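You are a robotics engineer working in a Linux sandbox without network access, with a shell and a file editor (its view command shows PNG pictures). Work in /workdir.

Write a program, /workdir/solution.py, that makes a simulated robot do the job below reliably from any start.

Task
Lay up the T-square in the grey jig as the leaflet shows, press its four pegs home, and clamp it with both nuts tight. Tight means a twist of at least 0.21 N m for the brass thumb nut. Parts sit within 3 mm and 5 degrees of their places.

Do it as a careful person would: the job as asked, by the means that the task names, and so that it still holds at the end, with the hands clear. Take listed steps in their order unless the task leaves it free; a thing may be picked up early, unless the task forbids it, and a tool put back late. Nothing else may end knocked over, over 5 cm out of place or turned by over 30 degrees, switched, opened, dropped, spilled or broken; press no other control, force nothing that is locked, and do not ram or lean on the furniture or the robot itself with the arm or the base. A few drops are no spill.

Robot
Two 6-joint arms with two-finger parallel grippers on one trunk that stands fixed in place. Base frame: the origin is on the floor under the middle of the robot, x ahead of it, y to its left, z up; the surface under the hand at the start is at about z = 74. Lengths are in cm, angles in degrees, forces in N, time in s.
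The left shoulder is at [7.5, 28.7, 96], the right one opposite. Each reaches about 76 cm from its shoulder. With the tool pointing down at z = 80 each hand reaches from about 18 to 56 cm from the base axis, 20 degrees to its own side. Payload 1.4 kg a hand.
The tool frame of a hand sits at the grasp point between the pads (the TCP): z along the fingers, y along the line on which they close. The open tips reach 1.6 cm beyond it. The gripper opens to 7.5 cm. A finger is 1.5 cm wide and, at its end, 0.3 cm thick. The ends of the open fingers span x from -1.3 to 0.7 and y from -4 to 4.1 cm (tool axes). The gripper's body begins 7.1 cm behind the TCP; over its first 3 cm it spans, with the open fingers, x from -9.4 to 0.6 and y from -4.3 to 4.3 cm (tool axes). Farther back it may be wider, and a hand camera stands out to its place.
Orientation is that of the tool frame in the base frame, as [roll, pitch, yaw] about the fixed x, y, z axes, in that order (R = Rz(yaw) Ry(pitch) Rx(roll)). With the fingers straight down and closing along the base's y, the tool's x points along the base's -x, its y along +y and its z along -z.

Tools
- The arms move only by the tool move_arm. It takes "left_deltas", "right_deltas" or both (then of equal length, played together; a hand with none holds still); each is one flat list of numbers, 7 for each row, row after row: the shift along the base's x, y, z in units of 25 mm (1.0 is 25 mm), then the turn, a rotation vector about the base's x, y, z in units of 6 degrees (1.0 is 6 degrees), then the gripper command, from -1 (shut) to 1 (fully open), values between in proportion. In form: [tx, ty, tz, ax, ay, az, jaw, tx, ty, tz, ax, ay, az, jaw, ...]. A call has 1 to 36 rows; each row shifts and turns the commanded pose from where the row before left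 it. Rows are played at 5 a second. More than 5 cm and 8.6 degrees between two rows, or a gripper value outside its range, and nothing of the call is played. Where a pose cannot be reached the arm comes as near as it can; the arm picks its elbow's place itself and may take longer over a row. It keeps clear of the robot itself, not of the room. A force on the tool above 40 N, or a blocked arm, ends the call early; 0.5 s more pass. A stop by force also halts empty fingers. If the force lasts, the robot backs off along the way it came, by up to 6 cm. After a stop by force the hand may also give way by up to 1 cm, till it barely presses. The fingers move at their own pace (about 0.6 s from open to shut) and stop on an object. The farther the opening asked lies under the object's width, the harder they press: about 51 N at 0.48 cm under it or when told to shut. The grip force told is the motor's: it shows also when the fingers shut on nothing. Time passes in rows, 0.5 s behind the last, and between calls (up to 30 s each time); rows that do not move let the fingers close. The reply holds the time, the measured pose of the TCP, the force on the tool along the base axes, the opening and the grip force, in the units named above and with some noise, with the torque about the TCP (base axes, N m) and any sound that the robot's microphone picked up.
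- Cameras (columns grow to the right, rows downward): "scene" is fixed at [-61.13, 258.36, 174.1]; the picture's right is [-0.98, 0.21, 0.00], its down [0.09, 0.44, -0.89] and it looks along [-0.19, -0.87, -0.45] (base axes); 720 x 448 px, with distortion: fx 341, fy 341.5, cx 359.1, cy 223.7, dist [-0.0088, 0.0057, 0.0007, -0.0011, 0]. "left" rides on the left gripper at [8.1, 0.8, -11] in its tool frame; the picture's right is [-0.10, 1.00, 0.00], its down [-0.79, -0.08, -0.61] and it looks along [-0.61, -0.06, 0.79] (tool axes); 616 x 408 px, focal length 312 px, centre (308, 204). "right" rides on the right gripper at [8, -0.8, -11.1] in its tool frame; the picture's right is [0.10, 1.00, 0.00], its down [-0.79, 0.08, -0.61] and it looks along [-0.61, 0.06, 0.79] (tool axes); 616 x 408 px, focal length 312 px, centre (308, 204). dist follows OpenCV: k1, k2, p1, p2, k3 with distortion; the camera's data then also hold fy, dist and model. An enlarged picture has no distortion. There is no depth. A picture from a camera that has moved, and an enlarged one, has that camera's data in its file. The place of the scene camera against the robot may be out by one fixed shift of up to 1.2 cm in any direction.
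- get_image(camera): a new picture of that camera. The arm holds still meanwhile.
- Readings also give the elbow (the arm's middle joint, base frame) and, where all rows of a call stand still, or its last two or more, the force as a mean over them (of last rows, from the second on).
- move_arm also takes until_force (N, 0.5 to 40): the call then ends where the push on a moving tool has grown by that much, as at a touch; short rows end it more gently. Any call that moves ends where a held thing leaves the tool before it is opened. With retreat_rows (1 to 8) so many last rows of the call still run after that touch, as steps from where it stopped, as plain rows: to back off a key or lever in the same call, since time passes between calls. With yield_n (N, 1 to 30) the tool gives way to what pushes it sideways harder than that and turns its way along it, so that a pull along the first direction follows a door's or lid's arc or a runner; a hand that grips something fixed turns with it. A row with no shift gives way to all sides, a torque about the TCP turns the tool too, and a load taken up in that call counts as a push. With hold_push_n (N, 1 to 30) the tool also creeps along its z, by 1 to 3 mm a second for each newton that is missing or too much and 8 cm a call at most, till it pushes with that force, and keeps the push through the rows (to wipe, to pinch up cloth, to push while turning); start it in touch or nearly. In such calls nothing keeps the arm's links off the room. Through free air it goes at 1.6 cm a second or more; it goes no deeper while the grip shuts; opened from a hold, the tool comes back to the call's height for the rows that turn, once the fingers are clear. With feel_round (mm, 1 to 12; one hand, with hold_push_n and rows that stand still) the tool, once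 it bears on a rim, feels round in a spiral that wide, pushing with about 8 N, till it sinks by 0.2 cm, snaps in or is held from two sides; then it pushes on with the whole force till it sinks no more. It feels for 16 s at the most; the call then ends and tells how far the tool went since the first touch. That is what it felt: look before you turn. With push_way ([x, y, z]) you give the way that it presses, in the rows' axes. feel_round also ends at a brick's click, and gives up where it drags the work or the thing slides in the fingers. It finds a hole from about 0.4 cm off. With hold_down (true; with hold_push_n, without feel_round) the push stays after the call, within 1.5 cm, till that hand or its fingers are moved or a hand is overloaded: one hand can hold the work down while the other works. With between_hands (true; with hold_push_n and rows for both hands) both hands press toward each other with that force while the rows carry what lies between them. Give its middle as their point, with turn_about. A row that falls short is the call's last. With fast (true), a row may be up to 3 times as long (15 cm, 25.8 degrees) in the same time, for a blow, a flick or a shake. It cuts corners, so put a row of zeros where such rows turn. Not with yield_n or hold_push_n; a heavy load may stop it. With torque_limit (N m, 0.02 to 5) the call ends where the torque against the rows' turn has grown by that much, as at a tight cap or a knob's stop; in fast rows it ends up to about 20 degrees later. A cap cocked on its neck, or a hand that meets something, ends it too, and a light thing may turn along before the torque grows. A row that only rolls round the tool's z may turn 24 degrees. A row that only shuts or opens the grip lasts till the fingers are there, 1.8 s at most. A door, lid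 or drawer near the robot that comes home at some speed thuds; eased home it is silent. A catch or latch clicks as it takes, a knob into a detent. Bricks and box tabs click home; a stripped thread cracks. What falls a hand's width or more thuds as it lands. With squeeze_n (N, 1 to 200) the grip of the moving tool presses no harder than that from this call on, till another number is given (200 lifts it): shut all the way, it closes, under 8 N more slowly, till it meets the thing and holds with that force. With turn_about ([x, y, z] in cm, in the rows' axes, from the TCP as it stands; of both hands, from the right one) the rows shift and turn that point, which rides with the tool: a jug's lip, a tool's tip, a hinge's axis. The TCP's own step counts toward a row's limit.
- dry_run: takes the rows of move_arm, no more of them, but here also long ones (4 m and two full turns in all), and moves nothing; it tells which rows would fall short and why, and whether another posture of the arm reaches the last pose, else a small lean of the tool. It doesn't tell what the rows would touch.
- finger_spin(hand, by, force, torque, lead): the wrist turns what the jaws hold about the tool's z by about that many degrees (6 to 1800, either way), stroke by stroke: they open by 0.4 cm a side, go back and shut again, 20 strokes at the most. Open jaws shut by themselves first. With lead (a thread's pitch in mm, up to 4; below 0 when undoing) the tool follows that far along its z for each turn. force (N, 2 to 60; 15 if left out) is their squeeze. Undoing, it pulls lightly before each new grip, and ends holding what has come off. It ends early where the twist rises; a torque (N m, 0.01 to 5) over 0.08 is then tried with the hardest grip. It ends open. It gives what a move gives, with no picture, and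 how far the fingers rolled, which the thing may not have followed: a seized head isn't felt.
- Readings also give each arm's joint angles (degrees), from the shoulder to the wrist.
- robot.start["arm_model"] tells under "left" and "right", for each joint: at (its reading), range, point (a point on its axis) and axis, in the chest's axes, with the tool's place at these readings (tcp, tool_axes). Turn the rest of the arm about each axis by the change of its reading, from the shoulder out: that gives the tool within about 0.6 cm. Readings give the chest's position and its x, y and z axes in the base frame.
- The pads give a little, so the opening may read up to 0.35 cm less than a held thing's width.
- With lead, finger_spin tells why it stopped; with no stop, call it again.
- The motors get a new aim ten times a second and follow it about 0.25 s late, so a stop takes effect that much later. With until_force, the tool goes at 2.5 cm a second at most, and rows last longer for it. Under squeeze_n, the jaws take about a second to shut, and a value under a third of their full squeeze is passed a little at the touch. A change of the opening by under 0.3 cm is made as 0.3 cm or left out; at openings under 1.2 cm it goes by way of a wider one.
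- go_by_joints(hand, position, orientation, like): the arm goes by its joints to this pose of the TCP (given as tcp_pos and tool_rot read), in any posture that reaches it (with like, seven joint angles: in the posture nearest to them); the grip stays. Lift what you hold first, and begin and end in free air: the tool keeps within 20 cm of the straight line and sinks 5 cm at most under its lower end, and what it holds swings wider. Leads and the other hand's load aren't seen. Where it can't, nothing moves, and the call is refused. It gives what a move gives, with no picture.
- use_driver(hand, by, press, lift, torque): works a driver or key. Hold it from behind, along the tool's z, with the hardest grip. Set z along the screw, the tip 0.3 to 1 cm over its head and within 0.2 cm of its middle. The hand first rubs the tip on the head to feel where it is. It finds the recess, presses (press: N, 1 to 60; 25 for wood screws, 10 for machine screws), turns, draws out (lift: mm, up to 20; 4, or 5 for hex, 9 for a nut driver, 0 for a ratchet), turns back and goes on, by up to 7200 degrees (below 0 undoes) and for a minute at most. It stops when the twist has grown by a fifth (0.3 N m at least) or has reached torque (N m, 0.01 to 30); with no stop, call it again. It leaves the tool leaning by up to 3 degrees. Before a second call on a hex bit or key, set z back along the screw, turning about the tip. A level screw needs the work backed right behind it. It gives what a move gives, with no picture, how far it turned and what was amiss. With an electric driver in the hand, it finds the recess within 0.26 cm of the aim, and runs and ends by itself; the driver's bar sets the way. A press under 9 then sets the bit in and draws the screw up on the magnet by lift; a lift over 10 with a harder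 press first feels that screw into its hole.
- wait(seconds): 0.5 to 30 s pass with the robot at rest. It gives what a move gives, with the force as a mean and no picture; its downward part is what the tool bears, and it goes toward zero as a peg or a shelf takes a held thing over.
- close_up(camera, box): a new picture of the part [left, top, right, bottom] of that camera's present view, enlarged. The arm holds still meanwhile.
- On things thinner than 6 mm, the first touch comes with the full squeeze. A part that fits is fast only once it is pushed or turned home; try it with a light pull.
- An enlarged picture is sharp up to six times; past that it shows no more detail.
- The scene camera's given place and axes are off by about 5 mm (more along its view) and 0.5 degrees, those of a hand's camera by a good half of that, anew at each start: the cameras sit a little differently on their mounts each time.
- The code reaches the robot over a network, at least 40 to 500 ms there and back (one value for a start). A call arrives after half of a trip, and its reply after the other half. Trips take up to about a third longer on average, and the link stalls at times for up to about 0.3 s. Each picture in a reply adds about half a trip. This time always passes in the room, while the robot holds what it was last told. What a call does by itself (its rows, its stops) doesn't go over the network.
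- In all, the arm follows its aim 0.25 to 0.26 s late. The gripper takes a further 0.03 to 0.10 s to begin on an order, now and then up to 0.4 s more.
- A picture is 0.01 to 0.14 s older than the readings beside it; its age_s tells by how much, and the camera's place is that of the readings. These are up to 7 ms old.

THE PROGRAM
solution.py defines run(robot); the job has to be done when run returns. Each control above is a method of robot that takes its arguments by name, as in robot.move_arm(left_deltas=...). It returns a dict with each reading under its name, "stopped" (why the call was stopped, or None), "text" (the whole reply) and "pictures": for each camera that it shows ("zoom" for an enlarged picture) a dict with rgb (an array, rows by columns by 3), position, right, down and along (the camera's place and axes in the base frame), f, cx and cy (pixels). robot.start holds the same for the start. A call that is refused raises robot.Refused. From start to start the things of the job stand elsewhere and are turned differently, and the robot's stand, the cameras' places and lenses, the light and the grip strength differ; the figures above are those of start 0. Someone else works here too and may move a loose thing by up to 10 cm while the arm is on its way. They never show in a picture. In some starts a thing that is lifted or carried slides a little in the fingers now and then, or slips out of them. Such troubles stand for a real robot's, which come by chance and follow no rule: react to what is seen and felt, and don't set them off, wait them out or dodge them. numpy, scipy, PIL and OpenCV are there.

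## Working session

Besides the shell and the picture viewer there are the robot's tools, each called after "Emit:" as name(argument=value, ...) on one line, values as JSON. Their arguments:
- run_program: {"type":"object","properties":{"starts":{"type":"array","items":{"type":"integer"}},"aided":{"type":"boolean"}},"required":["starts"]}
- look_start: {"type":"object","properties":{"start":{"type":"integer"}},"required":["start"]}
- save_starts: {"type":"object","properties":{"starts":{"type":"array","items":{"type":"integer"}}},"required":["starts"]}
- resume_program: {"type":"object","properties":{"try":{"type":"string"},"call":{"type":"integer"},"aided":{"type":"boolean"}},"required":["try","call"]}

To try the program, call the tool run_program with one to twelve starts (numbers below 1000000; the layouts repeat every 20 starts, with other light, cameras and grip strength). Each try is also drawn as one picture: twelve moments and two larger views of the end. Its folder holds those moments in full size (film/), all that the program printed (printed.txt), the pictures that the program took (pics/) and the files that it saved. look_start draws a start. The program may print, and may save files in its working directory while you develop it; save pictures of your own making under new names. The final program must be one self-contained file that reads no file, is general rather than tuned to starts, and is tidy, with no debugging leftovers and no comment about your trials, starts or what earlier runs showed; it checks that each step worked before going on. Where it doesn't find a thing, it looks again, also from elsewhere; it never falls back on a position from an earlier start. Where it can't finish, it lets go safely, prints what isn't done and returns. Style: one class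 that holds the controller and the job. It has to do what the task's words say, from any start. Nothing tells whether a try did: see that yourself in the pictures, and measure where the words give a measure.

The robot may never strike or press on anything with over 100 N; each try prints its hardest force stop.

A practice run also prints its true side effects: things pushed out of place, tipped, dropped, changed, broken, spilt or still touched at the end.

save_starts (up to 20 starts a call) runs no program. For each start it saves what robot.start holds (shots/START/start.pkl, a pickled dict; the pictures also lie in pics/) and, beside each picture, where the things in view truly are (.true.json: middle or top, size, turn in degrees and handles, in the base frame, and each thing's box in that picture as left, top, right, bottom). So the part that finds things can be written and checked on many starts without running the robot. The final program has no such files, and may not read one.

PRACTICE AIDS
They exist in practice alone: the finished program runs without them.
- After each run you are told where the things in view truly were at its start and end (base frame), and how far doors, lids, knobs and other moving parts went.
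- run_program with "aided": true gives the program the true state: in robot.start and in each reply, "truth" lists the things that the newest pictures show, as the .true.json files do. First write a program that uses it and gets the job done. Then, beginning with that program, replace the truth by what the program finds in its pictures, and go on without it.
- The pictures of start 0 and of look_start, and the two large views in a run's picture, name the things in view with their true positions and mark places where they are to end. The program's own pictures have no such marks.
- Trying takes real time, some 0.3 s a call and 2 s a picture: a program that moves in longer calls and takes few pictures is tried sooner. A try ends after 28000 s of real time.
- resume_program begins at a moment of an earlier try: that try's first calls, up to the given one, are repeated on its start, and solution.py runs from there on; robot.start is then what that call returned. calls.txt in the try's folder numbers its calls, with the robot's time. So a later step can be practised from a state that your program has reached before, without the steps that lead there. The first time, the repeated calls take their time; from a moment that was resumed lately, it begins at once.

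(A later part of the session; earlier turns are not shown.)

```bash
cd /workdir && cat src/c_*.py src/f_*.py
```

```text
# ---------------------------------------------------------------- seeing
# A thing is a record with a shape and a pose. A shot is a record with a camera's pose and its
# views: the whole picture first, then any enlarged parts of it.

def make_view(picture):
    """A picture as brightness and two colour contrasts, all logarithmic, with its lens."""
    red, green, blue = np.log(picture["rgb"].astype(np.float32) + 25).transpose(2, 0, 1)
    colour = cv2.GaussianBlur(np.dstack([1.5 * (red - blue), 0.9 * (red + blue - 2 * green)]), (0, 0), 0.8)
    return Record(image=np.dstack([(red + green + blue) / 3, colour]), focal=picture["f"],
                  centre=np.array([picture["cx"], picture["cy"]]))


def camera_of(picture):
    axes = np.array([picture["right"], picture["down"], picture["along"]]).T
    return pose(picture["position"], Rotation.from_matrix(axes).as_matrix())


def pixels(view, points):
    return view.centre + view.focal * points[..., :2] / np.maximum(points[..., 2:], 0.5)


def in_frame(view, where, margin=4):
    return ((where > margin) & (where < np.array(view.image.shape[1::-1]) - 1 - margin)).all(-1)


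def sample(image, where):
    flat_list = where.reshape(-1, 2).astype(np.float32)
    padded = np.pad(flat_list, ((0, -len(flat_list) % 1024), (0, 0))).reshape(-1, 1024, 2)
    values = cv2.remap(image, padded, None, cv2.INTER_LINEAR)
    return values.reshape(-1, *image.shape[2:])[:len(flat_list)].reshape(where.shape[:-1] + image.shape[2:])


def hidden(thing, eye, points, grow=-0.02):
    """Which points lie behind or in the thing, grown by so much, as seen from eye."""
    local = apply(inv(thing.pose), np.vstack([eye, points]))
    covered = np.zeros(len(points), bool)
    for _, planes in thing.shape.solids:
        heights = local @ planes[:, :3].T + planes[:, 3] - grow
        a, b = heights[0], heights[1:]
        crossing = a / np.where(np.abs(a - b) < 1e-9, 1e-9, a - b)
        enters = np.where((a > 0) & (b <= 0), crossing, 0).max(1)
        leaves = np.where((a <= 0) & (b > 0), crossing, 1).min(1)
        covered |= (enters < leaves) & ~((a > 0) & (b > 0)).any(1)
    return covered


def surface(things, places):
    """These places, each raised onto the top of whatever covers it."""
    for _ in range(30):
        covered = np.any([hidden(thing, places[0] + 1e4 * Z, places + 0.1 * Z) for thing in things], 0)
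        places = places + 0.2 * np.outer(covered, Z)
        if not covered.any():
            break
    return places


def unsupported(part, things, floor):
    """How far a part is from where it would come to rest on these things, beyond what a look may err by."""
    length, width = np.array(part.size[:2]) / 2
    spots = apply(part.pose, grid(span(length, length / 30), span(width, width / 5), [0]))
    level = np.c_[spots[:, :2] - part.pose[:2, 3], np.ones(len(spots))]
    near = [thing for thing in things if apart(part, thing) < 2]
    heights = surface(near, np.c_[spots[:, :2], np.full(len(spots), floor)])[:, 2]
    misses = spots[:, 2] - level @ linprog(Z, -level, -heights, bounds=(None, None)).x
    return max(np.abs(misses - np.clip(misses.mean(), -0.5, 0.5)).max() - 0.15, 0)


def outline(thing, eye, others=()):
    """The places and directions of the thing's edge points that can be seen from eye."""
    rows, axes = thing.shape.edges, thing.pose[:3, :3]
    points, along = apply(thing.pose, rows[:, :3]), rows[:, 3:6] @ axes.T
    back = unit(eye - points)
    facing = np.maximum((back @ axes * rows[:, 6:9]).sum(1), (back @ axes * rows[:, 9:12]).sum(1))
    points = points + unit(np.cross(along, back)) * rows[:, 12:]
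    seen = (facing > 0.08) | (rows[:, 12] > 0)
    seen[seen] = ~hidden(thing, eye, points[seen])
    for other in others:
        if other is not thing and seen.any():
            seen[seen] = ~hidden(other, eye, points[seen], getattr(other, "blur", -0.02))
    return points[seen], along[seen]


def find_edges(view, where, along, reach):
    """How far across each expected edge the likeliest real one lies (pixels), and how sure that is."""
    across = along[:, ::-1] * (-1, 1)
    steps = span(np.ceil(2.5 * reach + 3), 0.5)
    spots = where[:, None] + steps[:, None] * across[:, None]
    shade = sum(sample(view.image, spots + k * along[:, None]) for k in (-1.5, 0, 1.5)) / 3
    slope = norm(shade[:, 5:-3] + shade[:, 6:-2] + shade[:, 7:-1] / 2
                 - shade[:, 3:-5] - shade[:, 2:-6] - shade[:, 1:-7] / 2, axis=2) / 2.5
    left, middle, right, steps = slope[:, :-2], slope[:, 1:-1], slope[:, 2:], steps[5:-5]
    sure = ((middle >= left) & (middle > right)) * middle ** 2 / (middle ** 2 + 0.08 ** 2)
    sure = sure * np.exp(-0.5 * (steps / reach) ** 2)
    best = np.arange(len(where)), (sure * np.sqrt(middle)).argmax(1)
    between = np.clip(0.5 * (left - right) / np.minimum(left - 2 * middle + right, -1e-9), -0.5, 0.5)
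    return steps[best[1]] + 0.5 * between[best], sure[best]


def align(shots, things, others, pivot, spread, reaches, start=np.eye(4)):
    """The move of the things, as one body, that lays their edges on those in the shots.

    The move is expected to be within spread (three shifts, three turns) in the pivot's frame.
    reaches gives each round's search distance in pixels. Returns the move, the share of edge
    points that were met, and the move's covariance in the pivot's frame.
    """
    prior = np.diag(1 / np.r_[spread[:3], np.radians(spread[3:])] ** 2)
    seen = []
    for shot in shots:
        eye = apply(inv(start), shot.camera[:3, 3])
        screens = [placed(other, inv(start) @ other.pose) for other in others if not any(other is thing for thing in things)]
        points, along = map(np.vstack, zip(*[outline(thing, eye, screens + list(things)) for thing in things]))
        seen.append((shot, apply(inv(pivot), points), along @ pivot[:3, :3]))
    move = inv(pivot) @ start @ pivot
    for reach in reaches:
        normal, pull, met = prior.copy(), -prior @ untwist(move), [np.zeros(5)]
        for shot, points, along in seen:
            to_camera = inv(shot.camera) @ pivot @ move
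            ahead, tangent = apply(to_camera, points), along @ to_camera[:3, :3].T
            left_over = ahead[:, 2] > 2
            for view in shot.views[::-1]:
                where = pixels(view, ahead)
                use = left_over & in_frame(view, where)
                left_over = left_over & ~use
                if not use.any():
                    continue
                ray, depth = ahead[use, :2] / ahead[use, 2:], ahead[use, 2:]
                way = unit(tangent[use, :2] - ray * tangent[use, 2:])
                miss, sure = find_edges(view, where[use], way, reach * (view.focal / shot.views[0].focal) ** 0.5)
                across = way[:, ::-1] * (-1, 1)
                rate = view.focal / depth * np.c_[across, -(across * ray).sum(1)] @ to_camera[:3, :3]
                rate = np.c_[rate, np.cross(points[use], rate)]
                normal += rate.T @ (rate * sure[:, None]) / 4
                pull += rate.T @ (sure * miss) / 4
                met.append(sure)
        move = move @ twist(np.linalg.solve(normal, pull))
    return pivot @ move @ inv(pivot), np.concatenate(met).mean(), inv(normal)


def cover(shot, view, things):
    """The part of the view that these things fill, as a mask."""
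    mask = np.zeros(view.image.shape[:2], np.uint8)
    for thing in things:
        for corners, _ in thing.shape.solids:
            ahead = apply(inv(shot.camera) @ thing.pose, corners)
            if ahead[:, 2].max() > 2:
                cv2.fillConvexPoly(mask, cv2.convexHull(pixels(view, ahead).round().astype(np.int32)), 1)
    return cv2.dilate(mask, np.ones((7, 7), np.uint8)) > 0


def edge_field(view, masked, blur):
    """Edge strength times the cosine and sine of twice the edge's angle, for each pixel."""
    image = cv2.GaussianBlur(view.image, (0, 0), 0.7)
    dx, dy = cv2.Sobel(image, cv2.CV_32F, 1, 0) / 4, cv2.Sobel(image, cv2.CV_32F, 0, 1) / 4
    xx, xy, yy = (dx * dx).sum(2), (dx * dy).sum(2), (dy * dy).sum(2)
    field = np.dstack([yy - xx, -2 * xy]) / (xx + yy + 0.15 ** 2)[..., None] * ~masked[..., None]
    return cv2.GaussianBlur(field.astype(np.float32), (0, 0), blur)


def scan(shot, view, field, points, along, shifts):
    """How well edge points agree with an edge field after each of these shifts."""
    axes = shot.camera[:3, :3]
    ahead = (apply(inv(shot.camera), points)[:, None] + shifts @ axes).astype(np.float32)
    tangent = (along @ axes).astype(np.float32)[:, None]
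    ray = ahead[..., :2] / np.maximum(ahead[..., 2:], 0.5)
    u, v = (tangent[..., :2] - ray * tangent[..., 2:]).transpose(2, 0, 1)
    found = sample(field, view.centre.astype(np.float32) + np.float32(view.focal) * ray)
    return ((found[..., 0] * (u * u - v * v) + found[..., 1] * 2 * u * v) / (u * u + v * v + 1e-6)).mean(0)


def agreement(shot, field, thing, others):
    """How well a thing's long edges and, as much, its ends and holes agree with the shot's edge field."""
    points, along = outline(thing, shot.camera[:3, 3], others)
    long = np.abs(along @ thing.pose[:3, 0]) > 0.8
    return sum(scan(shot, shot.views[0], field, points[some], along[some], np.zeros((1, 3)))[0] / 2
               for some in (long, ~long) if some.any())


def thin(points, along, count):
    keep = np.unique(np.linspace(0, len(points) - 1, count).astype(int)) if len(points) else []
    return points[keep], along[keep]


def jig_by_colour(shot, screens, floor):
    """Rough poses of the jig, from its blue fences and grey plate among the warm wood."""
    view = shot.views[0]
    warmth, free = view.image[..., 1], ~cover(shot, view, screens)
    grey = np.median(np.append(warmth[free & (warmth < 0.35)], 0))
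    blue = (1 + np.tanh((grey - 0.3 - warmth) / 0.08)) * free
    cool = np.tanh((grey + 0.3 - warmth) / 0.15) * free
    fences = [grid((-8.04, 8.04), HEAD + span(2.4, 0.8), (3.2, 4.2)), grid((-6.8, 6.8), HEAD + span(2.3, 2.3)[::2], (3.2, 4.2)),
              grid((-0.5, 0.5), [HEAD + 2.3], (3.2, 4.2)), grid((-2.34, 2.34), TAIL + span(1, 1), (3.2, 4.2))]
    border = [grid((-10.6, 10.6), span(15, 3), [PLATE]), grid(span(9, 3), (-15.2, 15.2), [PLATE])]
    around = [grid((-13, 13), span(15, 3), [PLATE]), grid(span(9, 3), (-17.6, 17.6), [PLATE]),
              grid(span(4, 1), [HEAD], [BED]), grid(span(1, 1), [TAIL], [3.55])]
    tests = [(blue, np.vstack(fences)), (cool, np.vstack(border)), (-cool, np.vstack(around))]

    def scores(tests, poses, blur):
        to_camera = inv(shot.camera) @ poses
        return sum(sample(cv2.GaussianBlur(image.astype(np.float32), (0, 0), blur), pixels(
            view, points @ to_camera[:, :3, :3].transpose(0, 2, 1) + to_camera[:, None, :3, 3])).mean(1)
            for image, points in tests)

    def stack(places, turns):
        poses = np.tile(np.eye(4), (len(places), 1, 1))
        poses[:, :3, 3], poses[:, :3, :3] = places, Rotation.from_rotvec(turns).as_matrix()
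        return poses

    tries = grid(np.arange(34, 76, 1.5), span(36, 1.5), [floor], [0], [0], np.radians(np.arange(0, 360, 10)))
    wide = [(cv2.dilate(blue, np.ones((13, 13))), tests[0][1])] + tests[1:]
    marks = np.concatenate([scores(wide, stack(part[:, :3], part[:, 3:]), 5) for part in np.array_split(tries, 10)])
    rough, random = [], np.random.default_rng(0)
    for _ in range(3):
        best = tries[marks.argmax()]
        marks[(norm(tries[:, :2] - best[:2], axis=1) < 5) & (np.cos(tries[:, 5] - best[5]) > 0.9)] = -9
        base, mean, scatter = twist(best), np.zeros(6), np.diag([1.5, 1.5, 1.5, 0.06, 0.06, 0.1]) ** 2
        for blur in np.geomspace(6, 1.5, 14):
            draws = random.multivariate_normal(mean, 1.5 * scatter, 400)
            merit = scores(tests, base @ stack(draws[:, :3], draws[:, 3:]), blur) - 0.02 * norm(draws[:, 2:5] / (2, 0.08, 0.08), axis=1) ** 2
            elite = draws[np.argsort(merit)[-60:]]
            mean, scatter = elite.mean(0), np.cov(elite.T)
        rough.append(base @ twist(mean))
    return rough


def from_above(shots, screens, plane, xs, ys):
    """The edges (as complex numbers) and the dark spots on a plane, merged from all shots."""
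    points = apply(plane, grid(xs, ys, [0])).reshape(len(xs), len(ys), 3).transpose(1, 0, 2)
    edges, spots, weights = 0, 0, 1e-3
    for shot in shots:
        view, ahead = shot.views[0], apply(inv(shot.camera), points)
        where = pixels(view, ahead)
        taken = sample(cover(shot, view, [shot.gripper] + screens).astype(np.float32), where) > 0
        free = in_frame(view, where) & (ahead[..., 2] > 2) & ~taken
        image = sample(cv2.GaussianBlur(view.image, (0, 0), 0.7), where)
        dip = cv2.GaussianBlur(image[..., 0], (0, 0), 4.5) - cv2.GaussianBlur(image[..., 0], (0, 0), 1.5)
        weight = free * (shot.camera[2, 3] - plane[2, 3]) / (ahead ** 2).sum(2)
        edges = edges + weight * (edge_field(Record(image=image), ~free, 1.2) @ (1, 1j))
        spots, weights = spots + weight * np.tanh(dip / 0.3), weights + weight
    return edges / weights, cv2.dilate(spots / weights, np.ones((3, 3)))


def search(shots, screens, thing, plane, area, count):
    """The likeliest poses, each with its merit, of a thing that lies on an area of a plane."""
    cell, top = 0.15, thing.size[2]
    xs, ys = (np.arange(low, high, cell) for low, high in area)
    edges, spots = from_above(shots, screens, plane @ shift(z=top), xs, ys)
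    size = [fft.next_fast_len(n) for n in edges.shape]
    edges, spots = fft.fft2(edges.astype(np.complex64), size), fft.fft2(spots.astype(np.complex64), size)
    rows = thing.shape.edges[np.abs(thing.shape.edges[:, 2] - top) < 0.01]
    rows = rows[(rows[:, 8] < 0.5) | (rows[:, 11] < 0.5)]
    across = np.abs(rows[:, 4]) > 0.7
    share = np.where(across, 0.35 / across.sum(), 0.65 / (~across).sum())
    best, best_yaw = np.full(size, -1.0), np.zeros(size)
    for yaw in np.arange(0, thing.period, np.degrees(0.5 / thing.size[0])):
        spin, stamps = np.exp(1j * np.radians(yaw)), np.zeros((2, *size), np.complex64)
        marks = [(rows[:, :2], share * (spin * (rows[:, 3:5] @ (1, 1j))) ** 2),
                 (np.reshape(thing.holes, (-1, 2)), 0.5 / max(len(thing.holes), 1))]
        for stamp, (places, values) in zip(stamps, marks):
            places = spin * (places @ (1, 1j)) / cell
            np.add.at(stamp, (np.rint(places.imag).astype(int) % size[0], np.rint(places.real).astype(int) % size[1]), values)
        stamps = fft.fft2(stamps).conj()
        score = fft.ifft2(edges * stamps[0] + spots * stamps[1]).real
        best_yaw[score > best], best = yaw, np.maximum(score, best)
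    best, found = best[:len(ys), :len(xs)], []
    for _ in range(count):
        i, j = np.unravel_index(best.argmax(), best.shape)
        found.append((best[i, j], plane @ flat(xs[j], ys[i], 0, best_yaw[i, j])))
        best[np.hypot(*np.meshgrid(xs - xs[j], ys - ys[i])) < 0.8 * thing.size[1]] = -1
    return found


def search_pegs(shots, screens, level, area, count):
    """The likeliest places of upright pegs: a warm stripe over the shaded face of a socket."""
    places = grid(*(np.arange(low, high, 0.2) for low, high in area), [level])
    total, weights = 0, 4e-4
    for shot in shots:
        view, back = shot.views[0], shot.camera[:3, 3] - places
        toward = unit(back * (1, 1, 0))
        image = np.dstack([cv2.GaussianBlur(view.image[..., :2], (0, 0), 0.8), ~cover(shot, view, [shot.gripper] + screens)])

        def at(nearer, aside, up):
            spots = places + nearer * toward + aside * np.cross(Z, toward) + up * Z
            return sample(image, pixels(view, apply(inv(shot.camera), spots))).T

        face, peg = (at(1, -0.4, 0.5) + at(1, 0.4, 0.5)) / 2, (at(0, 0, 2.1) + at(0, 0, 2.6)) / 2
        around = [at(2.1, 0, 0), at(0.8, -2.1, 0.5), at(0.8, 2.1, 0.5), (at(0.3, -0.7, 1) + at(0.3, 0.7, 1)) / 2]
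        beside = [at(0, -0.9, 2.4), at(0, 0.9, 2.4), at(0, 0, 4.4)]
        weight = np.min([face, peg, *around, *beside], axis=0)[2] * (apply(inv(shot.camera), places)[:, 2] > 2) / (back ** 2).sum(1)
        total = total + weight * (np.tanh((np.min(around, axis=0) - face)[0] / 0.25)
                                  + np.tanh((peg - np.max(beside, axis=0))[1] / 0.15))
        weights = weights + weight
    score, found = total / weights, []
    for _ in range(count):
        found.append((score.max(), pose(places[score.argmax()])))
        score[norm(places - places[score.argmax()], axis=1) < 2] = -2
    return found


def rod_merit(shot, image, middles, axis):
    """How much rods with these middles look like a peg: a short warm stripe between two edges.

    Also returns whether the shot shows them.
    """
    aside = unit(np.cross(axis, shot.camera[:3, 3] - middles))
    middle, ahead, beside = (pixels(shot.views[0], apply(inv(shot.camera), middles + step)) for step in (0, axis, aside))
    along, across = ahead - middle, beside - middle

    def at(lengths, width):
        return np.array([sample(image, middle + length * along + width * across).T for length in lengths])

    beyond = 1.45 + 0.5 * norm(across, axis=1, keepdims=True) / (norm(along, axis=1, keepdims=True) + 1e-6)
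    inside, ends, sides = at(span(1, 1), 0), at((beyond, -beyond), 0), np.array([at(span(1, 1), w) for w in (0.75, -0.75)])
    edges = np.array([at((-0.9, -0.3, 0.3, 0.9), width).mean(0) for width in (0.4, -0.4)])
    edges = ((edges[:, 2] - 1j * edges[:, 3]) * (unit(along) @ (1, 1j)) ** 2).real
    warmth = inside[:, 1].mean(0)
    merit = (0.7 * np.tanh((warmth - sides[:, :, 1].mean(1).max(0)) / 0.08) + 0.4 * np.tanh((warmth - ends[:, 1].max(0)) / 0.08)
             + 0.25 * np.tanh((inside - sides.mean(0))[:, 0].max(0) / 0.15) + 1.2 * edges.min(0) + 0.3 * edges.max(0))
    return merit, inside[:, 4].min(0) * in_frame(shot.views[0], middle, 12)


def search_stray_peg(shots, screens, places):
    """The merit, middle, yaw and lean of the likeliest peg that stands, leans or lies on a square of places."""
    images, finds, side = [], [], int(round(len(places) ** 0.5))
    for shot in shots:
        view, masked = shot.views[0], cover(shot, shot.views[0], [shot.gripper] + screens)
        layers = cv2.GaussianBlur(view.image[..., :2], (0, 0), 0.8), edge_field(view, masked, 1.0), ~masked
        images.append(np.dstack(layers).astype(np.float32))
    heights = {0: 1.45, 35: 1.9, 60: 1.05, 90: 0.4}     # of the middle: upright, in or against a socket, flat
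    for yaw, lean in [(0, 0), *grid(np.arange(0, 360, 24), (35, 60)), *grid(np.arange(0, 180, 12), [90])]:
        axis = apply(turn(Z, yaw) @ turn(Y, lean), Z)
        middles, total, weights = places + heights[lean] * Z, 0, 1
        for shot, image in zip(shots, images):
            merit, seen = rod_merit(shot, image, middles, axis)
            nearby = cv2.dilate((merit * seen).reshape(side, side), np.ones((3, 3))).ravel()
            total, weights = total + (0.3 * merit + 0.7 * nearby) * seen, weights + seen
        merit = total / weights - 0.07 * (0 < lean < 90)
        finds.append((merit.max(), middles[merit.argmax()], yaw, lean))
    return max(finds, key=lambda find: find[0])


def redness(shots, points):
    """How bright and warm these points are in the shots that show them."""
    values = []
    for shot in shots:
        view = shot.views[0]
        where = pixels(view, apply(inv(shot.camera), points))
        seen = in_frame(view, where) & ~hidden(shot.gripper, shot.camera[:3, 3], points)
        values += list(sample(view.image, where)[seen] @ (1, 1, 1))
    return np.median(values)
    def spot_jig(self, shot, enough=0.55):
        """The jig's pose as this shot alone shows it and its covariance, or None."""
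        fits = []
        for rough in jig_by_colour(shot, [shot.gripper], self.floor):
            move, met, spread = align([shot], [Record(shape=self.jig.shape, pose=rough)], [shot.gripper], rough,
                                      (1, 1, 1, 4, 4, 4), (5, 4, 4, 3, 3, 2, 2, 1.5, 1.5, 1, 1))
            if met > enough and np.trace(spread[:3, :3]) < 0.15 ** 2 and lean_of(move @ rough) < 14:
                fits.append((met, move @ rough, spread))
        return max(fits, key=lambda fit: fit[0])[1:] if fits else None

    def calibrate(self, sightings):
        """Finds the joints' offsets that make all sightings of the jig agree, and the jig's pose."""
        mounts = [hand.mount for hand in self.hands]
        seen = [(shot, inv(shot.camera) @ found, inv(np.linalg.cholesky(spread + np.diag([0.1] * 3 + [0.003] * 3) ** 2)))
                for shot, found, spread in sightings]
        expected = np.tile([2, 2, 2, 3, 3, 4] + [0.3, 0.3, 0.5] + [0.006] * 3, 2)

        def misfit(values):
            self.jig.pose = flat(values[0], values[1], self.floor, values[2])
            for hand, mount, own in zip(self.hands, mounts, values[3:].reshape(2, -1)):
                hand.offsets, hand.base, hand.mount = own[:6], shift(*own[6:9]), twist(np.r_[0, 0, 0, own[9:]]) @ mount
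            errors = [weight @ untwist(inv(self.jig.pose) @ self.tool(shot.hand, shot.angles) @ shot.hand.mount @ jig)
                      for shot, jig, weight in seen]
            return np.concatenate(errors + [values[3:] / expected])

        first = sightings[0][1]
        start = np.r_[first[:2, 3], yaw_of(first), np.zeros(24)]
        return misfit(least_squares(misfit, start, x_scale=np.r_[1, 1, 1, expected], loss="soft_l1", f_scale=2).x)

    def survey(self):
        """Looks the work place over with both hands, finds the jig and calibrates the arms on it."""
        shots, sightings, elsewhere = [], [], shift(*np.array([-1, 2.5, 1]) * (0, 1, -1, 2)[self.retries % 4])
        for hand in self.hands:
            hand.jaw = -1.0
            for x, y, z, heading, tilt in SURVEY:
                self.travel(hand, elsewhere @ pointing((x, y * hand.aside - 6, z), heading * hand.aside, tilt), step=3)
                shots.append(self.look(hand))
                found = self.spot_jig(shots[-1])
                if found:
                    sightings.append((shots[-1], *found))
            self.travel(hand, pointing((36, 30 * hand.aside, 96), 0, 5), step=3)
        if any(sum(shot.hand is hand for shot, _, _ in sightings) < 2 for hand in self.hands):
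            raise RuntimeError("the jig was not found")
        self.calibrate(sightings)
        for shot in shots:
            shot.gripper.pose = self.tool(shot.hand, shot.angles)
            shot.camera = shot.gripper.pose @ shot.hand.mount
        return shots

    def find_things(self):
        """Finds the jig and then the loose parts, the big ones first."""
        self.parts, self.fixtures = [], []
        shots, area = self.survey(), ((36, 82), (-54, 46))
        self.jig.home = self.jig.pose
        for kinds in (["bar"], ["dark cheek", "red cheek"], ["stem"], ["filler"] * 2, ["nut"] * 2, ["peg"] * 4):
            parts = [make_part(kind) for kind in kinds]
            if kinds[0] == "peg":
                found = search_pegs(shots, self.scene(), self.floor, area, len(parts))
            else:
                found = search(shots, self.scene(), parts[0], shift(z=self.floor + BATTEN * (kinds[0] != "nut")), area, len(parts))
            if found[-1][0] < {"peg": 0.9, "stem": 0.5}.get(kinds[0], 0.6):
                raise RuntimeError(f"a {kinds[0]} was not found")
            if "red cheek" in kinds:
                found.sort(key=lambda one: redness(shots, apply(one[1], grid(span(6, 1), (-1, 1), [0.8]))))
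            for part, (_, where) in zip(parts, found):
                part.pose = where
                if part.kind != "nut":
                    self.fixtures.append(Record(kind=f"rest of the {part.kind}", shape=rest_shape(part), pose=where))
            self.parts += parts
```

```bash
cd /workdir && cat src/d_*.py src/e_*.py
```

```text
# ---------------------------------------------------------------- arms

BAND = np.array([0.34, 0.5, 0.92, 0.68, 0.6, 0.58])         # lag at which friction lets a joint go
BAND_GROWTH = np.array([0, 0.02, 0, 0.028, 0.023, 0])       # more of it for each cm of level leverage
SCATTER = np.array([0.09, 0.16, 0.27, 0.2, 0.13, 0.11])     # how unevenly a joint comes to rest
STIFFNESS = np.array([80, 80, 80, 11, 11, 11]) * np.pi / 180    # N m per degree of lag
RUN_UP = np.array([0.5, 0.6, 0.7, 0.7, 0.7, 0.7])
ELBOW_STRAIGHT = 18
SHOULDER, ELBOW = 1, 2


def make_arm(model, chest):
    """The chain of one arm's six moving joints."""
    joints = [i for i, (low, high) in enumerate(model["range"]) if high > low]
    limits = np.array(model["range"], float)[joints]
    limits[ELBOW, 0] = ELBOW_STRAIGHT
    axes = Rotation.from_matrix(np.array(model["tool_axes"]).T).as_matrix()
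    return Record(joints=joints, limits=limits, zero=np.array(model["at"])[joints],
                  points=np.array(model["point"])[joints] + chest, axes=unit(np.array(model["axis"])[joints]),
                  tool=pose(np.add(model["tcp"], chest), axes))


def forward(arm, angles):
    """The tool's pose, and its shift and turn per radian of each joint."""
    chain, points, axes = np.eye(4), [], []
    for point, axis, angle in zip(arm.points, arm.axes, np.radians(angles - arm.zero)):
        points.append(chain[:3, :3] @ point + chain[:3, 3])
        axes.append(chain[:3, :3] @ axis)
        spin = cv2.Rodrigues(axis * angle)[0]
        chain = chain @ pose(point - spin @ point, spin)
    tool = chain @ arm.tool
    return tool, np.vstack([np.cross(axes, tool[:3, 3] - points).T, np.transpose(axes)])


def friction(arm, angles):
    """How far each joint trails its aim while it moves."""
    return BAND + BAND_GROWTH * np.abs(forward(arm, angles)[1][2])


def bearing(arm, place):
    """The direction from the shoulder to a place."""
    return np.degrees(np.arctan2(place[1] - arm.points[0, 1], place[0] - arm.points[0, 0]))


def roll_of(arm, tool):
    """How far the tool's heading is turned from the direction in which the arm points."""
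    return abs(wrap(yaw_of(tool @ turn(Y, 180)) - bearing(arm, tool[:3, 3])))


def inverse(arm, goal, angles=None):
    """Joint angles for a tool pose, and the room (degrees) left to the nearest joint limit."""
    if angles is None:
        angles = np.array([bearing(arm, goal[:3, 3]) * arm.axes[0, 2], 50, 60, 60, 90, 0])
    weight = np.array([1, 1, 1, 10, 10, 10])
    for _ in range(30):
        tool, rates = forward(arm, angles)
        error, rates = gap(goal, tool) * weight, rates * weight[:, None]
        if norm(error) < 0.002:
            break
        step = np.degrees(np.linalg.solve(rates.T @ rates + 0.3 * np.eye(6), rates.T @ error))
        angles = angles + step * min(1, 20 / np.abs(step).max())
        angles[ELBOW] = max(angles[ELBOW], ELBOW_STRAIGHT - 3)
    room = np.minimum(angles - arm.limits[:, 0], arm.limits[:, 1] - angles).min()
    return angles, room if norm(error) < 0.02 else min(room, 0) - norm(error)


def between(start, goal, step=2.0, angle=6.0):
    """Evenly spaced poses along the straight way to goal, the start left out."""
    way = gap(goal, start)
    count = int(max(1, np.ceil(norm(way[:3]) / step), np.ceil(np.degrees(norm(way[3:])) / angle)))
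    return [pose(start[:3, 3] + t * way[:3], twist(t * way)[:3, :3] @ start[:3, :3])
            for t in np.arange(1, count + 1) / count]



# ---------------------------------------------------------------- the job

# Survey poses: x, y to the hand's own side, z, heading, tilt.
SURVEY = [(52, 27, 96, 0, 16), (43, 18, 95, 0, 7), (54, 9, 90, -10, 32), (44, 12, 92, -65, 10), (42, 3, 89, 15, 8)]
# For each kind of part: the finger tips' height over its underside, and their places along it, best first.
GRIPS = {"dark cheek": (0.15, [-3.5, 2.5, -4.2, 3.2]), "red cheek": (0.04, [-3.0, 2.2, -3.8, 3.0]),
         "filler": (0.04, [-0.2, -0.9, 0.5]), "bar": (0.25, [-0.5, -3.0]), "peg": (2.0, [-0.25]), "nut": (0.5, [-0.3]),
         "stem": (0.05, [-13.0]), "fallen peg": (0.03, [-0.15, -0.6])}
GAPES = (1.8, 1.4, 1.0)                             # how much wider than a part the fingers open, as room allows
AROUND = grid((-2, 2), (-2.5, 2.5), (-1.5, 1.5))    # what an enlarged view takes in round a point
LEVELS = (0.2, 1.1, 2.0, -0.7, 3.1, 4.4)            # heights over the board at which a stray part may lie
STEM_SEAT = flat(0, HEAD + 1.9 - 14, 3.55, 90)
FREE_SPOT = flat(8, -11.5, PLATE, 55)               # on the jig's plate, where a fallen peg can be stood up
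FREE_RUN = (NUT_START - NUT_HOME) / PITCH * 360     # degrees that take a nut from its start to the bar
TIGHT = 0.45                                        # N m read at the wrist, whose friction takes up to 0.15
SEEN = 0.56                                         # share of a part's edges that a picture must show
TRIES = 8


class TSquareJob:
    """The controller for the two soft arms, and the job that they do."""

    def __init__(self, robot):
        self.robot, self.reply, self.heard = robot, robot.start, ""
        self.hands = [Record(side=side, arm=make_arm(robot.start["arm_model"][side], robot.start["chest position"]),
                             jaw=1.0, held=None, grip=None, offsets=np.zeros(6), base=np.eye(4), mount=None, aside=sign)
                      for side, sign in (("left", 1), ("right", -1))]
        self.read(robot.start)
        for hand in self.hands:
            hand.aim, hand.sent = hand.angles.copy(), hand.reading
        self.jig = Record(kind="jig", shape=jig_shape(), pose=None, home=None, lost=False)
        self.floor = TABLE + BOARD
        self.parts, self.fixtures, self.retries = [], [], 0

    # ------------------------------------------------------------ the controller

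    def read(self, reply):
        """Takes over the readings; the finely read tool pose sharpens the joint angles."""
        self.reply = reply
        self.heard += str(reply.get("heard", ""))
        for hand in self.hands:
            axes = Rotation.from_euler("xyz", reply[hand.side + "_tool_rot"], degrees=True).as_matrix()
            hand.reading = pose(reply[hand.side + "_tcp_pos"], axes)
            angles = np.array(reply[hand.side + "_joint angles"])[hand.arm.joints]
            tool, rates = forward(hand.arm, angles)
            weight = np.array([80, 80, 80, 1400, 1400, 1400])
            rates = np.vstack([rates * weight[:, None], 1600 * np.eye(6)])
            error = np.r_[gap(hand.reading, tool) * weight, np.zeros(6)]
            hand.angles = angles + np.degrees(np.linalg.lstsq(rates, error, rcond=None)[0])
            hand.width = reply[hand.side + "_grip_width"]
            hand.force, hand.torque = np.array(reply[hand.side + "_wrist_force"]), np.array(reply[hand.side + "_torque"])
            if hand.held:
                hand.held.pose = self.tool(hand) @ hand.grip

    def other(self, hand):
        return self.hands[hand is self.hands[0]]

    def tool(self, hand, angles=None):
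        """Where the tool truly is at these motor angles."""
        return hand.base @ forward(hand.arm, (hand.angles if angles is None else angles) + hand.offsets)[0]

    def solve(self, hand, goal, near=None):
        angles, room = inverse(hand.arm, inv(hand.base) @ goal, None if near is None else near + hand.offsets)
        angles = angles - hand.offsets
        return angles, min(room, (angles - hand.arm.limits[:, 0]).min(), (hand.arm.limits[:, 1] - angles).min())

    def play(self, *plans, hold=1, **options):
        """Sends each hand, given as (hand, aims), through its aims for the joints, one for each row.

        Returns whether a torque limit among the options ended the move.
        """
        sheets, pace = {}, 3 if options.get("fast") else 1
        for hand, aims in plans:
            rows = []
            for aim in aims:
                hand.aim = np.clip(aim, *(hand.arm.limits.T + [[0.5], [-0.5]]))
                for goal in between(hand.sent, forward(hand.arm, hand.aim)[0], 4.8 * pace, 8.4 * pace):
                    way, hand.sent = gap(goal, hand.sent), goal
                    rows.append([*way[:3] / 2.5, *np.degrees(way[3:]) / 6, hand.jaw])
            sheets[hand.side] = rows, [0] * 6 + [hand.jaw]
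        count = max(len(rows) for rows, _ in sheets.values()) + hold
        for first in range(0, count, 36):
            self.read(self.robot.move_arm(**options, **{
                side + "_deltas": np.ravel((rows + [still] * count)[:count][first:first + 36]).tolist()
                for side, (rows, still) in sheets.items()}))
            reason = self.reply["stopped"] or any("reach" in key for key in self.reply) and "a row fell short"
            if reason:
                for hand, _ in plans:
                    hand.aim, hand.sent = hand.angles, hand.reading
                    self.anchor(hand, hand.angles)
                if "torque_limit" in options and "torque" in reason:
                    return True
                raise RuntimeError(f"a move ended early: {reason}")
        return False

    def anchor(self, hand, aim):
        """Ties the robot's commanded pose, which creeps over many calls, to an aim where the hand stands."""
        aim = np.clip(aim, *(hand.arm.limits.T + [[0.5], [-0.5]]))
        goal = forward(hand.arm, aim)[0]
        with contextlib.suppress(self.robot.Refused):
            self.read(self.robot.go_by_joints(
                hand=hand.side, position=goal[:3, 3].tolist(), like=list(self.reply[hand.side + "_joint angles"]),
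                orientation=Rotation.from_matrix(goal[:3, :3]).as_euler("xyz", degrees=True).tolist()))
            hand.aim, hand.sent = aim, goal

    def lead(self, hand, path, force=None):
        """Aims that draw the joints along a path against their friction, and that push with force."""
        steps = np.clip(np.diff([hand.angles, *path], axis=0) / 0.08, -1, 1)
        aims = path + steps * [friction(hand.arm, angles) for angles in path]
        if force is not None:
            aims += [self.effort(hand, angles, force) for angles in path]
        return list(aims)

    def effort(self, hand, angles, force, torque=(0, 0, 0)):
        """How far the aims must lie ahead of the joints for the tool to give a force and a torque."""
        return forward(hand.arm, angles + hand.offsets)[1].T @ np.r_[force / 100, torque] / STIFFNESS

    def trace(self, hand, goals, step=2.0, start=None):
        """The joint angles along straight ways through these tool poses."""
        path = [hand.angles if start is None else start]
        for goal in goals:
            for point in between(self.tool(hand, path[-1]), goal, step):
                angles, room = self.solve(hand, point, path[-1])
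                if room < -6:
                    raise RuntimeError(f"the {hand.side} hand cannot get to {point[:3, 3].round(1)}")
                path.append(angles)
        return np.array(path[1:])

    def travel(self, hand, *goals, step=2.0, force=None):
        """Moves along straight ways, to within a few millimetres."""
        self.play((hand, self.lead(hand, self.trace(hand, goals, step), force)), hold=2)

    def relax(self, *hands):
        self.play(*[(hand, [hand.angles]) for hand in hands], hold=0)

    def settle(self, hand, want, rates, within):
        """Brings the joints to the wanted angles as finely as friction allows.

        rates turns the joints' errors into lengths that matter. A joint stops unevenly but then
        stays put, so each try backs off and runs up only those joints that promise the best result.
        """
        rising = forward(hand.arm, want)[1][2]
        run_up = np.r_[1, -np.sign(rising[1:3]), -1, 1, 1]
        lag = np.outer((-1, 1), friction(hand.arm, want))
        for attempt in range(10):
            error = rates @ (want - hand.angles)
            if norm(error) < within * (1 + 0.08 * attempt):
                return
            if attempt and norm(error) > 2:
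                raise RuntimeError(f"the {hand.side} arm does not follow")
            choices = []
            for used in grid(*[(0, 1)] * 6)[1:]:
                some = rates * used
                step = np.linalg.solve(some.T @ some + 1e-4 * np.eye(6), some.T @ error)
                choices.append((norm(error - some @ step) ** 2 + 0.25 * norm(some * SCATTER) ** 2, used, step))
            _, used, step = min(choices, key=lambda choice: choice[0])
            way = np.where(np.abs(step) > 1.0, np.sign(step), run_up)
            ahead, behind = np.where(way > 0, lag[::-1], lag)
            target, rest = hand.angles + step, hand.angles + step + lag.mean(0)
            back = np.where(used & (np.abs(step) <= 1.0), target - way * RUN_UP + behind, rest - step)
            forth = np.where(used, target + ahead, rest)
            still = np.where(used, 0, hand.aim - rest) * (np.abs(hand.aim - rest) < 0.3 * BAND)
            self.play((hand, [aim + still for aim in (back, back, forth, forth, forth, rest)]), hold=0)
            lag[(way > 0).astype(int), np.arange(6)] += used * 0.4 * np.clip(target - hand.angles, -0.6, 0.6)

    def leverage(self, hand, angles, points, weights=(1, 1, 1), turns=3.0):
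        """How far points that ride on the tool go, and how far it turns, per degree of each joint."""
        rates = forward(hand.arm, angles + hand.offsets)[1] * np.pi / 180
        arms = np.asarray(points) - self.tool(hand, angles)[:3, 3]
        moves = [(rates[:3] + np.cross(rates[3:].T, arm).T) * np.c_[list(weights)] / len(arms) ** 0.5 for arm in arms]
        return np.vstack(moves + [turns * rates[3:]])

    def set_jaw(self, width, *hands, squeeze=200):
        for hand in hands:
            hand.jaw = float(np.clip(width / 3.75 - 1, -1, 1))
        self.play(*[(hand, []) for hand in hands], hold=2, squeeze_n=squeeze)

    # ------------------------------------------------------------ looking

    def gripper(self, hand):
        return Record(shape=gripper_shape(round(hand.width, 2)), pose=self.tool(hand), blur=0.2)

    def look(self, hand, *details):
        """A shot from the hand's camera, with an enlarged view of each set of points in details."""
        picture = self.robot.get_image(camera=hand.side)["pictures"][hand.side]
        shot = Record(camera=self.tool(hand) @ hand.mount, views=[make_view(picture)], hand=hand,
                      angles=hand.angles.copy(), gripper=self.gripper(hand))
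        for points in details:
            self.enlarge(shot, points)
        return shot

    def enlarge(self, shot, points):
        whole = shot.views[0]
        frame = np.array(whole.image.shape[1::-1])
        where = np.clip(pixels(whole, apply(inv(shot.camera), points)), 0, frame)
        size = frame * np.clip(((np.ptp(where, axis=0) + 16) / frame).max(), 1 / 5, 1 / 1.6)
        corner = np.clip((where.min(0) + where.max(0) - size) / 2, 0, frame - size)
        box = np.r_[corner, corner + size].round().astype(int).tolist()
        shot.views.append(make_view(self.robot.close_up(camera=shot.hand.side, box=box)["pictures"]["zoom"]))

    def find_mount(self, hand):
        """Measures how the camera sits on the hand, from the fingers in its picture."""
        picture = self.robot.start["pictures"][hand.side]
        hand.mount = inv(hand.reading) @ camera_of(picture)
        shot = Record(camera=self.tool(hand) @ hand.mount, views=[make_view(picture)], hand=hand)
        fingers = Record(shape=finger_edges(hand.width), pose=self.tool(hand))
        tips = [apply(fingers.pose, grid((-3, 1), a * hand.width / 2 + span(0.8, 0.8), (-1.5, 1.8))) for a in (1, -1)]
        for points in tips:
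            self.enlarge(shot, points)
        whole = Record(camera=shot.camera, views=shot.views[:1])
        field = edge_field(whole.views[0], np.zeros(whole.views[0].image.shape[:2], bool), 1.5)
        shifts = grid(span(0.8, 0.05), span(0.8, 0.05), [0]) @ shot.camera[:3, :3].T
        move = shift(*shifts[scan(whole, whole.views[0], field, *outline(fingers, shot.camera[:3, 3]), shifts).argmax()])
        for looks, reaches in ((whole, (4, 3, 3, 2, 2, 1.5)), (shot, (2, 1.5, 1.5, 1, 1))):
            move, met, _ = align([looks], [fingers], [], shot.camera, (0.25, 0.25, 0.25, 0.35, 0.35, 0.35), reaches, move)
        if met > 0.4:
            hand.mount = inv(fingers.pose) @ inv(move) @ shot.camera
```

```bash
cd /workdir && cat src/a_*.py src/b_*.py
```

```text
"""Lays up the T-square in its jig, presses the four pegs home and clamps it with both nuts.

Lengths are in cm and angles in degrees, except inside twists (radians). A pose is a 4 x 4 matrix.
"""
import contextlib
import functools
import itertools
from types import SimpleNamespace as Record

import cv2
import numpy as np
from numpy.linalg import inv, norm
from scipy import fft
from scipy.optimize import least_squares, linprog
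from scipy.spatial import ConvexHull
from scipy.spatial.transform import Rotation

X, Y, Z = np.eye(3)


# ---------------------------------------------------------------- poses

def pose(place=(0, 0, 0), axes=np.eye(3)):
    matrix = np.eye(4)
    matrix[:3, :3], matrix[:3, 3] = axes, place
    return matrix


def twist(vector):
    """The pose made of a shift and a rotation vector."""
    return pose(vector[:3], cv2.Rodrigues(np.array(vector[3:], float))[0])


def untwist(matrix):
    return np.r_[matrix[:3, 3], Rotation.from_matrix(matrix[:3, :3]).as_rotvec()]


def shift(x=0.0, y=0.0, z=0.0):
    return pose((x, y, z))


def turn(axis, degrees):
    return twist(np.r_[0, 0, 0, axis * np.radians(degrees)])


def flat(x, y, z, yaw=0.0):
    return shift(x, y, z) @ turn(Z, yaw)


def pointing(place, heading, tilt):
    """A tool at this place, its fingers raised from straight down by tilt toward heading."""
    return flat(*place, heading) @ turn(Y, 180 - tilt)


def tipped(place, heading, tilt):
    """As pointing, but with the lowest corner of the finger tips at this place."""
    return pointing(place, heading, tilt) @ shift(-0.66, 0, -1.6)


def levelled(matrix):
    return flat(*matrix[:3, 3], yaw_of(matrix))


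def apply(matrix, points):
    return np.asarray(points, float) @ matrix[:3, :3].T + matrix[:3, 3]


def gap(goal, start):
    """The shift and the rotation vector, in base axes, that lead from one pose to another."""
    return np.r_[goal[:3, 3] - start[:3, 3], untwist(goal @ inv(start))[3:]]


def yaw_of(matrix):
    return np.degrees(np.arctan2(matrix[1, 0] - matrix[0, 1], matrix[0, 0] + matrix[1, 1]))


def lean_of(matrix):
    return np.degrees(np.arccos(np.clip(matrix[2, 2], -1, 1)))


def wrap(degrees, period=360):
    return (degrees + period / 2) % period - period / 2


def unit(vectors):
    return vectors / (norm(vectors, axis=-1, keepdims=True) + 1e-12)


def grid(*axes):
    return np.stack(np.meshgrid(*axes, indexing="ij"), -1).reshape(-1, len(axes))


def span(reach, step):
    count = int(round(reach / step))
    return np.arange(-count, count + 1) * step


# ---------------------------------------------------------------- shapes
# A shape is a set of convex solids, which hide what lies behind them, and of edge points. An edge
# point is a row: place, direction, the normals of its two faces, and a radius. A radius above
# zero marks the outline of a round rod, which depends on where it is seen from.

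def solid(corners):
    corners = np.array(corners, float).reshape(-1, 3)
    planes = np.unique(ConvexHull(corners).equations.round(6), axis=0)
    return Record(solids=[(corners, planes)], edges=np.zeros((0, 13)))


def join(*shapes):
    return Record(solids=[one for shape in shapes for one in shape.solids],
                  edges=np.vstack([shape.edges for shape in shapes]))


def moved(shape, matrix):
    edges = shape.edges.copy()
    edges[:, :12] = (edges[:, :12].reshape(-1, 3) @ matrix[:3, :3].T).reshape(-1, 12)
    edges[:, :3] += matrix[:3, 3]
    return Record(solids=join(*[solid(apply(matrix, corners)) for corners, _ in shape.solids]).solids, edges=edges)


def line(start, end, face_a, face_b, step):
    start, end = np.array(start, float), np.array(end, float)
    count = int(round(norm(end - start) / step))
    rows = [np.r_[start + (end - start) * (i + 0.5) / count, unit(end - start), face_a, face_b, 0]
            for i in range(count)]
    return Record(solids=[], edges=np.array(rows).reshape(-1, 13))


def prism(rings, step, uprights=True):
    """A convex solid through level rings of corners, lowest first, each counter-clockwise."""
    rings = np.array(rings, float)
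    ahead = np.roll(rings, -1, 1)
    sides = unit(np.cross((ahead - rings)[:-1], np.diff(rings, axis=0)))
    faces = [[-Z] * rings.shape[1], *sides, [Z] * rings.shape[1]]
    parts = [solid(rings)]
    for k, i in np.ndindex(rings.shape[:2]):
        parts.append(line(rings[k, i], ahead[k, i], faces[k][i], faces[k + 1][i], step))
        if uprights and k < len(sides):
            parts.append(line(rings[k, i], rings[k + 1, i], sides[k, i - 1], sides[k, i], step))
    return join(*parts)


def block(xs, ys, zs, step, bevel=0.0):
    (x0, x1), (y0, y1) = sorted(xs), sorted(ys)
    levels = [(zs[0], 0), (zs[1] - 1.5 * bevel, 0)] + [(zs[1], bevel)] * (bevel > 0)
    return prism([[(x0 + b, y0 + b, z), (x1 - b, y0 + b, z), (x1 - b, y1 - b, z), (x0 + b, y1 - b, z)]
                  for z, b in levels], step)


def ring(x, y, z, radius, count):
    angles = np.arange(count) * 2 * np.pi / count
    return np.c_[x + radius * np.cos(angles), y + radius * np.sin(angles), np.full(count, z)]


def rim(x, y, z, radius, count=14, face=Z):
    """A level circle, such as the mouth of a hole."""
    along = np.cross(Z, ring(0, 0, 0, 1, count))
    faces = np.tile(np.r_[face, face, 0], (count, 1))
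    return Record(solids=[], edges=np.c_[ring(x, y, z, radius, count), along, faces])


def rod(x, y, zs, radius, step):
    """An upright round rod."""
    rows = [np.r_[x, y, z, side * Z, np.zeros(6), radius]
            for z in np.arange(zs[0] + step / 2, zs[1], step) for side in (1, -1)]
    body = solid([ring(x, y, z, 0.98 * radius, 12) for z in zs])
    return Record(solids=body.solids, edges=np.array(rows))


def cone(zs, radii):
    """A short round taper, with its two rims."""
    return prism([ring(0, 0, z, radius, 14) for z, radius in zip(zs, radii)], 0.13, uprights=False)


def strip(length, width, height, holes, radius):
    """A drilled strip of wood along x, with its origin in the middle of its underside."""
    body = block((-length / 2, length / 2), (-width / 2, width / 2), (0, height), 0.3)
    return join(body, *[rim(x, y, height, r) for (x, y), r in zip(holes, np.resize(radius, len(holes)))])


# The jig's origin is under the middle of its plate; x runs along the head, y from tail to head.
PLATE, BED, FENCE, STACK = 1.8, 2.6, 4.4, 4.65
HEAD, TAIL, STUD, STUD_TOP = 11.5, -12.0, 9.8, 7.1
BORES = (-4.75, -1.05, 1.05, 4.75)
TABLE, BOARD, BATTEN = 74.0, 0.9, 0.9
PEG_HOME, NUT_START, NUT_HOME, PITCH = 2.85, 6.55, 5.85, 0.125
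ON_END = shift(1.45, 0, 0.4) @ turn(Y, -90)     # a peg's frame within that of a fallen peg


def jig_shape():
    up = (PLATE, FENCE)
    parts = [block((-11.4, 11.4), (-16, 16), (0, PLATE), 0.8),
             block((-7.64, 7.64), (HEAD - 1.5, HEAD + 1.5), (PLATE, BED), 0.5),
             block((-0.9, 0.9), (HEAD + 1.94, HEAD + 2.74), up, 0.3, 0.15),
             block((-1.9, 1.9), (TAIL - 1.5, TAIL + 1.5), (PLATE, 3.55), 0.4)]
    for a in (1, -1):
        parts += [block((a * 7.64, a * 8.44), (HEAD - 2.74, HEAD + 2.74), up, 0.3, 0.15),
                  block((a * 6.2, a * 7.64), (HEAD + 1.94, HEAD + 2.74), up, 0.3, 0.15),
                  block((a * 6.2, a * 7.64), (HEAD - 1.94, HEAD - 2.74), up, 0.3, 0.15),
                  block((a * 1.94, a * 2.74), (TAIL - 1.5, TAIL + 1.5), up, 0.3, 0.15),
                  rod(a * STUD, HEAD, (PLATE, STUD_TOP - 0.15), 0.39, 0.25),
                  rim(a * STUD, HEAD, STUD_TOP, 0.3, 10)]
    return join(*parts)


def make_part(kind):
    """A loose part: its shape, size, holes, and the turn after which it looks the same."""
    bores = [(x, 0) for x in BORES]
    size, holes, period = {
        "dark cheek": ((15.2, 3.8, 0.95), bores, 180), "red cheek": ((15.2, 3.8, 0.6), bores, 180),
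        "stem": ((28, 3.8, 0.5), [(12.1, 1.05), (12.1, -1.05)], 360), "filler": ((5.7, 3.8, 0.5), [(0, 0)], 180),
        "bar": ((22.4, 3, 1.2), bores + [(-STUD, 0), (STUD, 0)], 180),
        "peg": ((0.8, 0.8, 2.9), [], 15), "fallen peg": ((2.9, 0.8, 0.8), [], 180),
        "nut": ((2.9, 2.9, 1.5), [(0, 0)], 30)}[kind]
    if kind == "peg":
        shape = join(rod(0, 0, (0.25, 2.65), 0.403, 0.1), cone((0, 0.25), (0.28, 0.4)), cone((2.65, 2.9), (0.4, 0.28)))
        shape.edges = shape.edges[(shape.edges[:, 12] > 0) | (np.abs(shape.edges[:, 2] - 1.45) > 1.3)]
    elif kind == "fallen peg":
        shape = moved(make_part("peg").shape, ON_END)
    elif kind == "nut":
        head = [apply(turn(Z, 15), ring(0, 0, z, 1.5, 12)) for z in (0.5, 1.5)]
        shape = join(prism(head, 0.26, uprights=False), rim(0, 0, 1.5, 0.425), rod(0, 0, (0, 0.5), 0.8, 0.17))
    else:
        shape = strip(*size, holes, [0.555] * 4 + [0.46] * 2 if kind == "bar" else 0.415)
    if kind == "stem":
        shape = join(shape, *[line((-14, y, 0.5), (14, y, 0.5), Z, Z, 0.3) for y in (-1.65, 1.65)])
    return Record(kind=kind, shape=shape, size=size, holes=holes, period=period,
                  pose=None, seat=None, home=None, lost=False, turned=0.0)


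def recast(peg, kind, where):
    """Makes a peg a standing or a fallen one, at this pose."""
    vars(peg).update(vars(make_part(kind)), pose=where)


def rest_shape(part):
    """The little block that a peg stands in, or the two battens that a strip lies on."""
    if part.kind == "peg":
        return join(block((-0.95, 0.95), (-0.95, 0.95), (0, 1), 0.15), rim(0, 0, 1, 0.44))
    x = {"dark cheek": 5.0, "red cheek": 6.4, "bar": 7.5, "stem": 8.4, "filler": 1.75}[part.kind]
    y = part.size[1] / 2 - 0.6
    return join(*[block((a * x - 0.4, a * x + 0.4), (-y, y), (-BATTEN, 0), 0.4) for a in (1, -1)])


def finger_edges(width):
    """The finger edges that a hand's own camera sees, in the tool frame."""
    parts = []
    for a in (1, -1):
        y = a * width / 2
        for start, end, step in [((0.47, y, 1.6), (-0.46, y, 1.6), 0.12),
                                 ((-0.75, y, 1.4), (-3.03, y + a * 0.07, -1.4), 0.18),
                                 ((0.68, y + a * 0.337, 1.3), (0.885, y + a * 0.615, -1.09), 0.2),
                                 ((0.92, y + a * 0.696, -1.52), (1.132, y + a * 1.564, -4), 0.11),
                                 ((0.656, y + a * 0.03, 1.6), (0.656, y + a * 0.13, 1.6), 0.05)]:
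            parts.append(line(start, end, X, X, step))
    return join(*parts)


@functools.lru_cache(64)
def gripper_shape(width, camera=False):
    """The fingers, the gripper's body and, if asked for, the camera, in the tool frame."""
    parts = [block((-9.4, 0.6), (-4.6, 4.6), (-12, -7.1), 3)]
    if camera:
        housing = [(-13, 0.6, 8.6), (-11.3, 0.6, 10), (-9.1, 8.2, 8.3)]
        parts.append(prism([[(back, -2.2, z), (front, -2.2, z), (front, 2.2, z), (back, 2.2, z)] for z, back, front in housing], 1))
    cuts = [(-6, -6.9, 1.3, 2.5), (-4, -5.2, 1.15, 1.6), (-1.4, -3.05, 0.92, 0.65), (1.6, -0.6, 0.66, 0.3)]
    for a in (1, -1):
        rings = []
        for z, back, front, thick in cuts:
            low, high = sorted((a * width / 2, a * (width / 2 + thick)))
            rings.append([(back, low, z), (front, low, z), (front, high, z), (back, high, z)])
        parts += [prism(rings[:3], 1), prism(rings[2:], 0.4)]
    return join(*parts)


def apart(first, second):
    """Roughly how far two things are from touching; below zero if they overlap."""
    def reach(one, other):
        points = np.vstack([one.shape.edges[:, :3]] + [corners for corners, _ in one.shape.solids])
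        points = apply(inv(other.pose) @ one.pose, points)
        return min((points @ planes[:, :3].T + planes[:, 3]).max(1).min() for _, planes in other.shape.solids)

    boxes = [apply(one.pose, np.vstack([corners for corners, _ in one.shape.solids])) for one in (first, second)]
    rough = max((boxes[0].min(0) - boxes[1].max(0)).max(), (boxes[1].min(0) - boxes[0].max(0)).max())
    return rough if rough > 2 else min(reach(first, second), reach(second, first))


def placed(thing, where):
    return Record(**{**vars(thing), "pose": where})


def above(thing, level):
    """A thing without those of its solids that stay under a level."""
    solids = [one for one in thing.shape.solids if apply(thing.pose, one[0])[:, 2].max() > level]
    return Record(shape=Record(solids=solids), pose=thing.pose)


def width_of(part, grip):
    """How wide a part is between the fingers, with the tool at this pose in its frame."""
    return part.size[int(abs(grip[1, 1]) > 0.5)]


def box_of(part, grow=0.0):
    """The corners of the box round a part."""
    length, width, height = part.size
    return apply(part.pose, grid((-length / 2 - grow, length / 2 + grow), (-width / 2 - grow, width / 2 + grow), (0, height)))
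```

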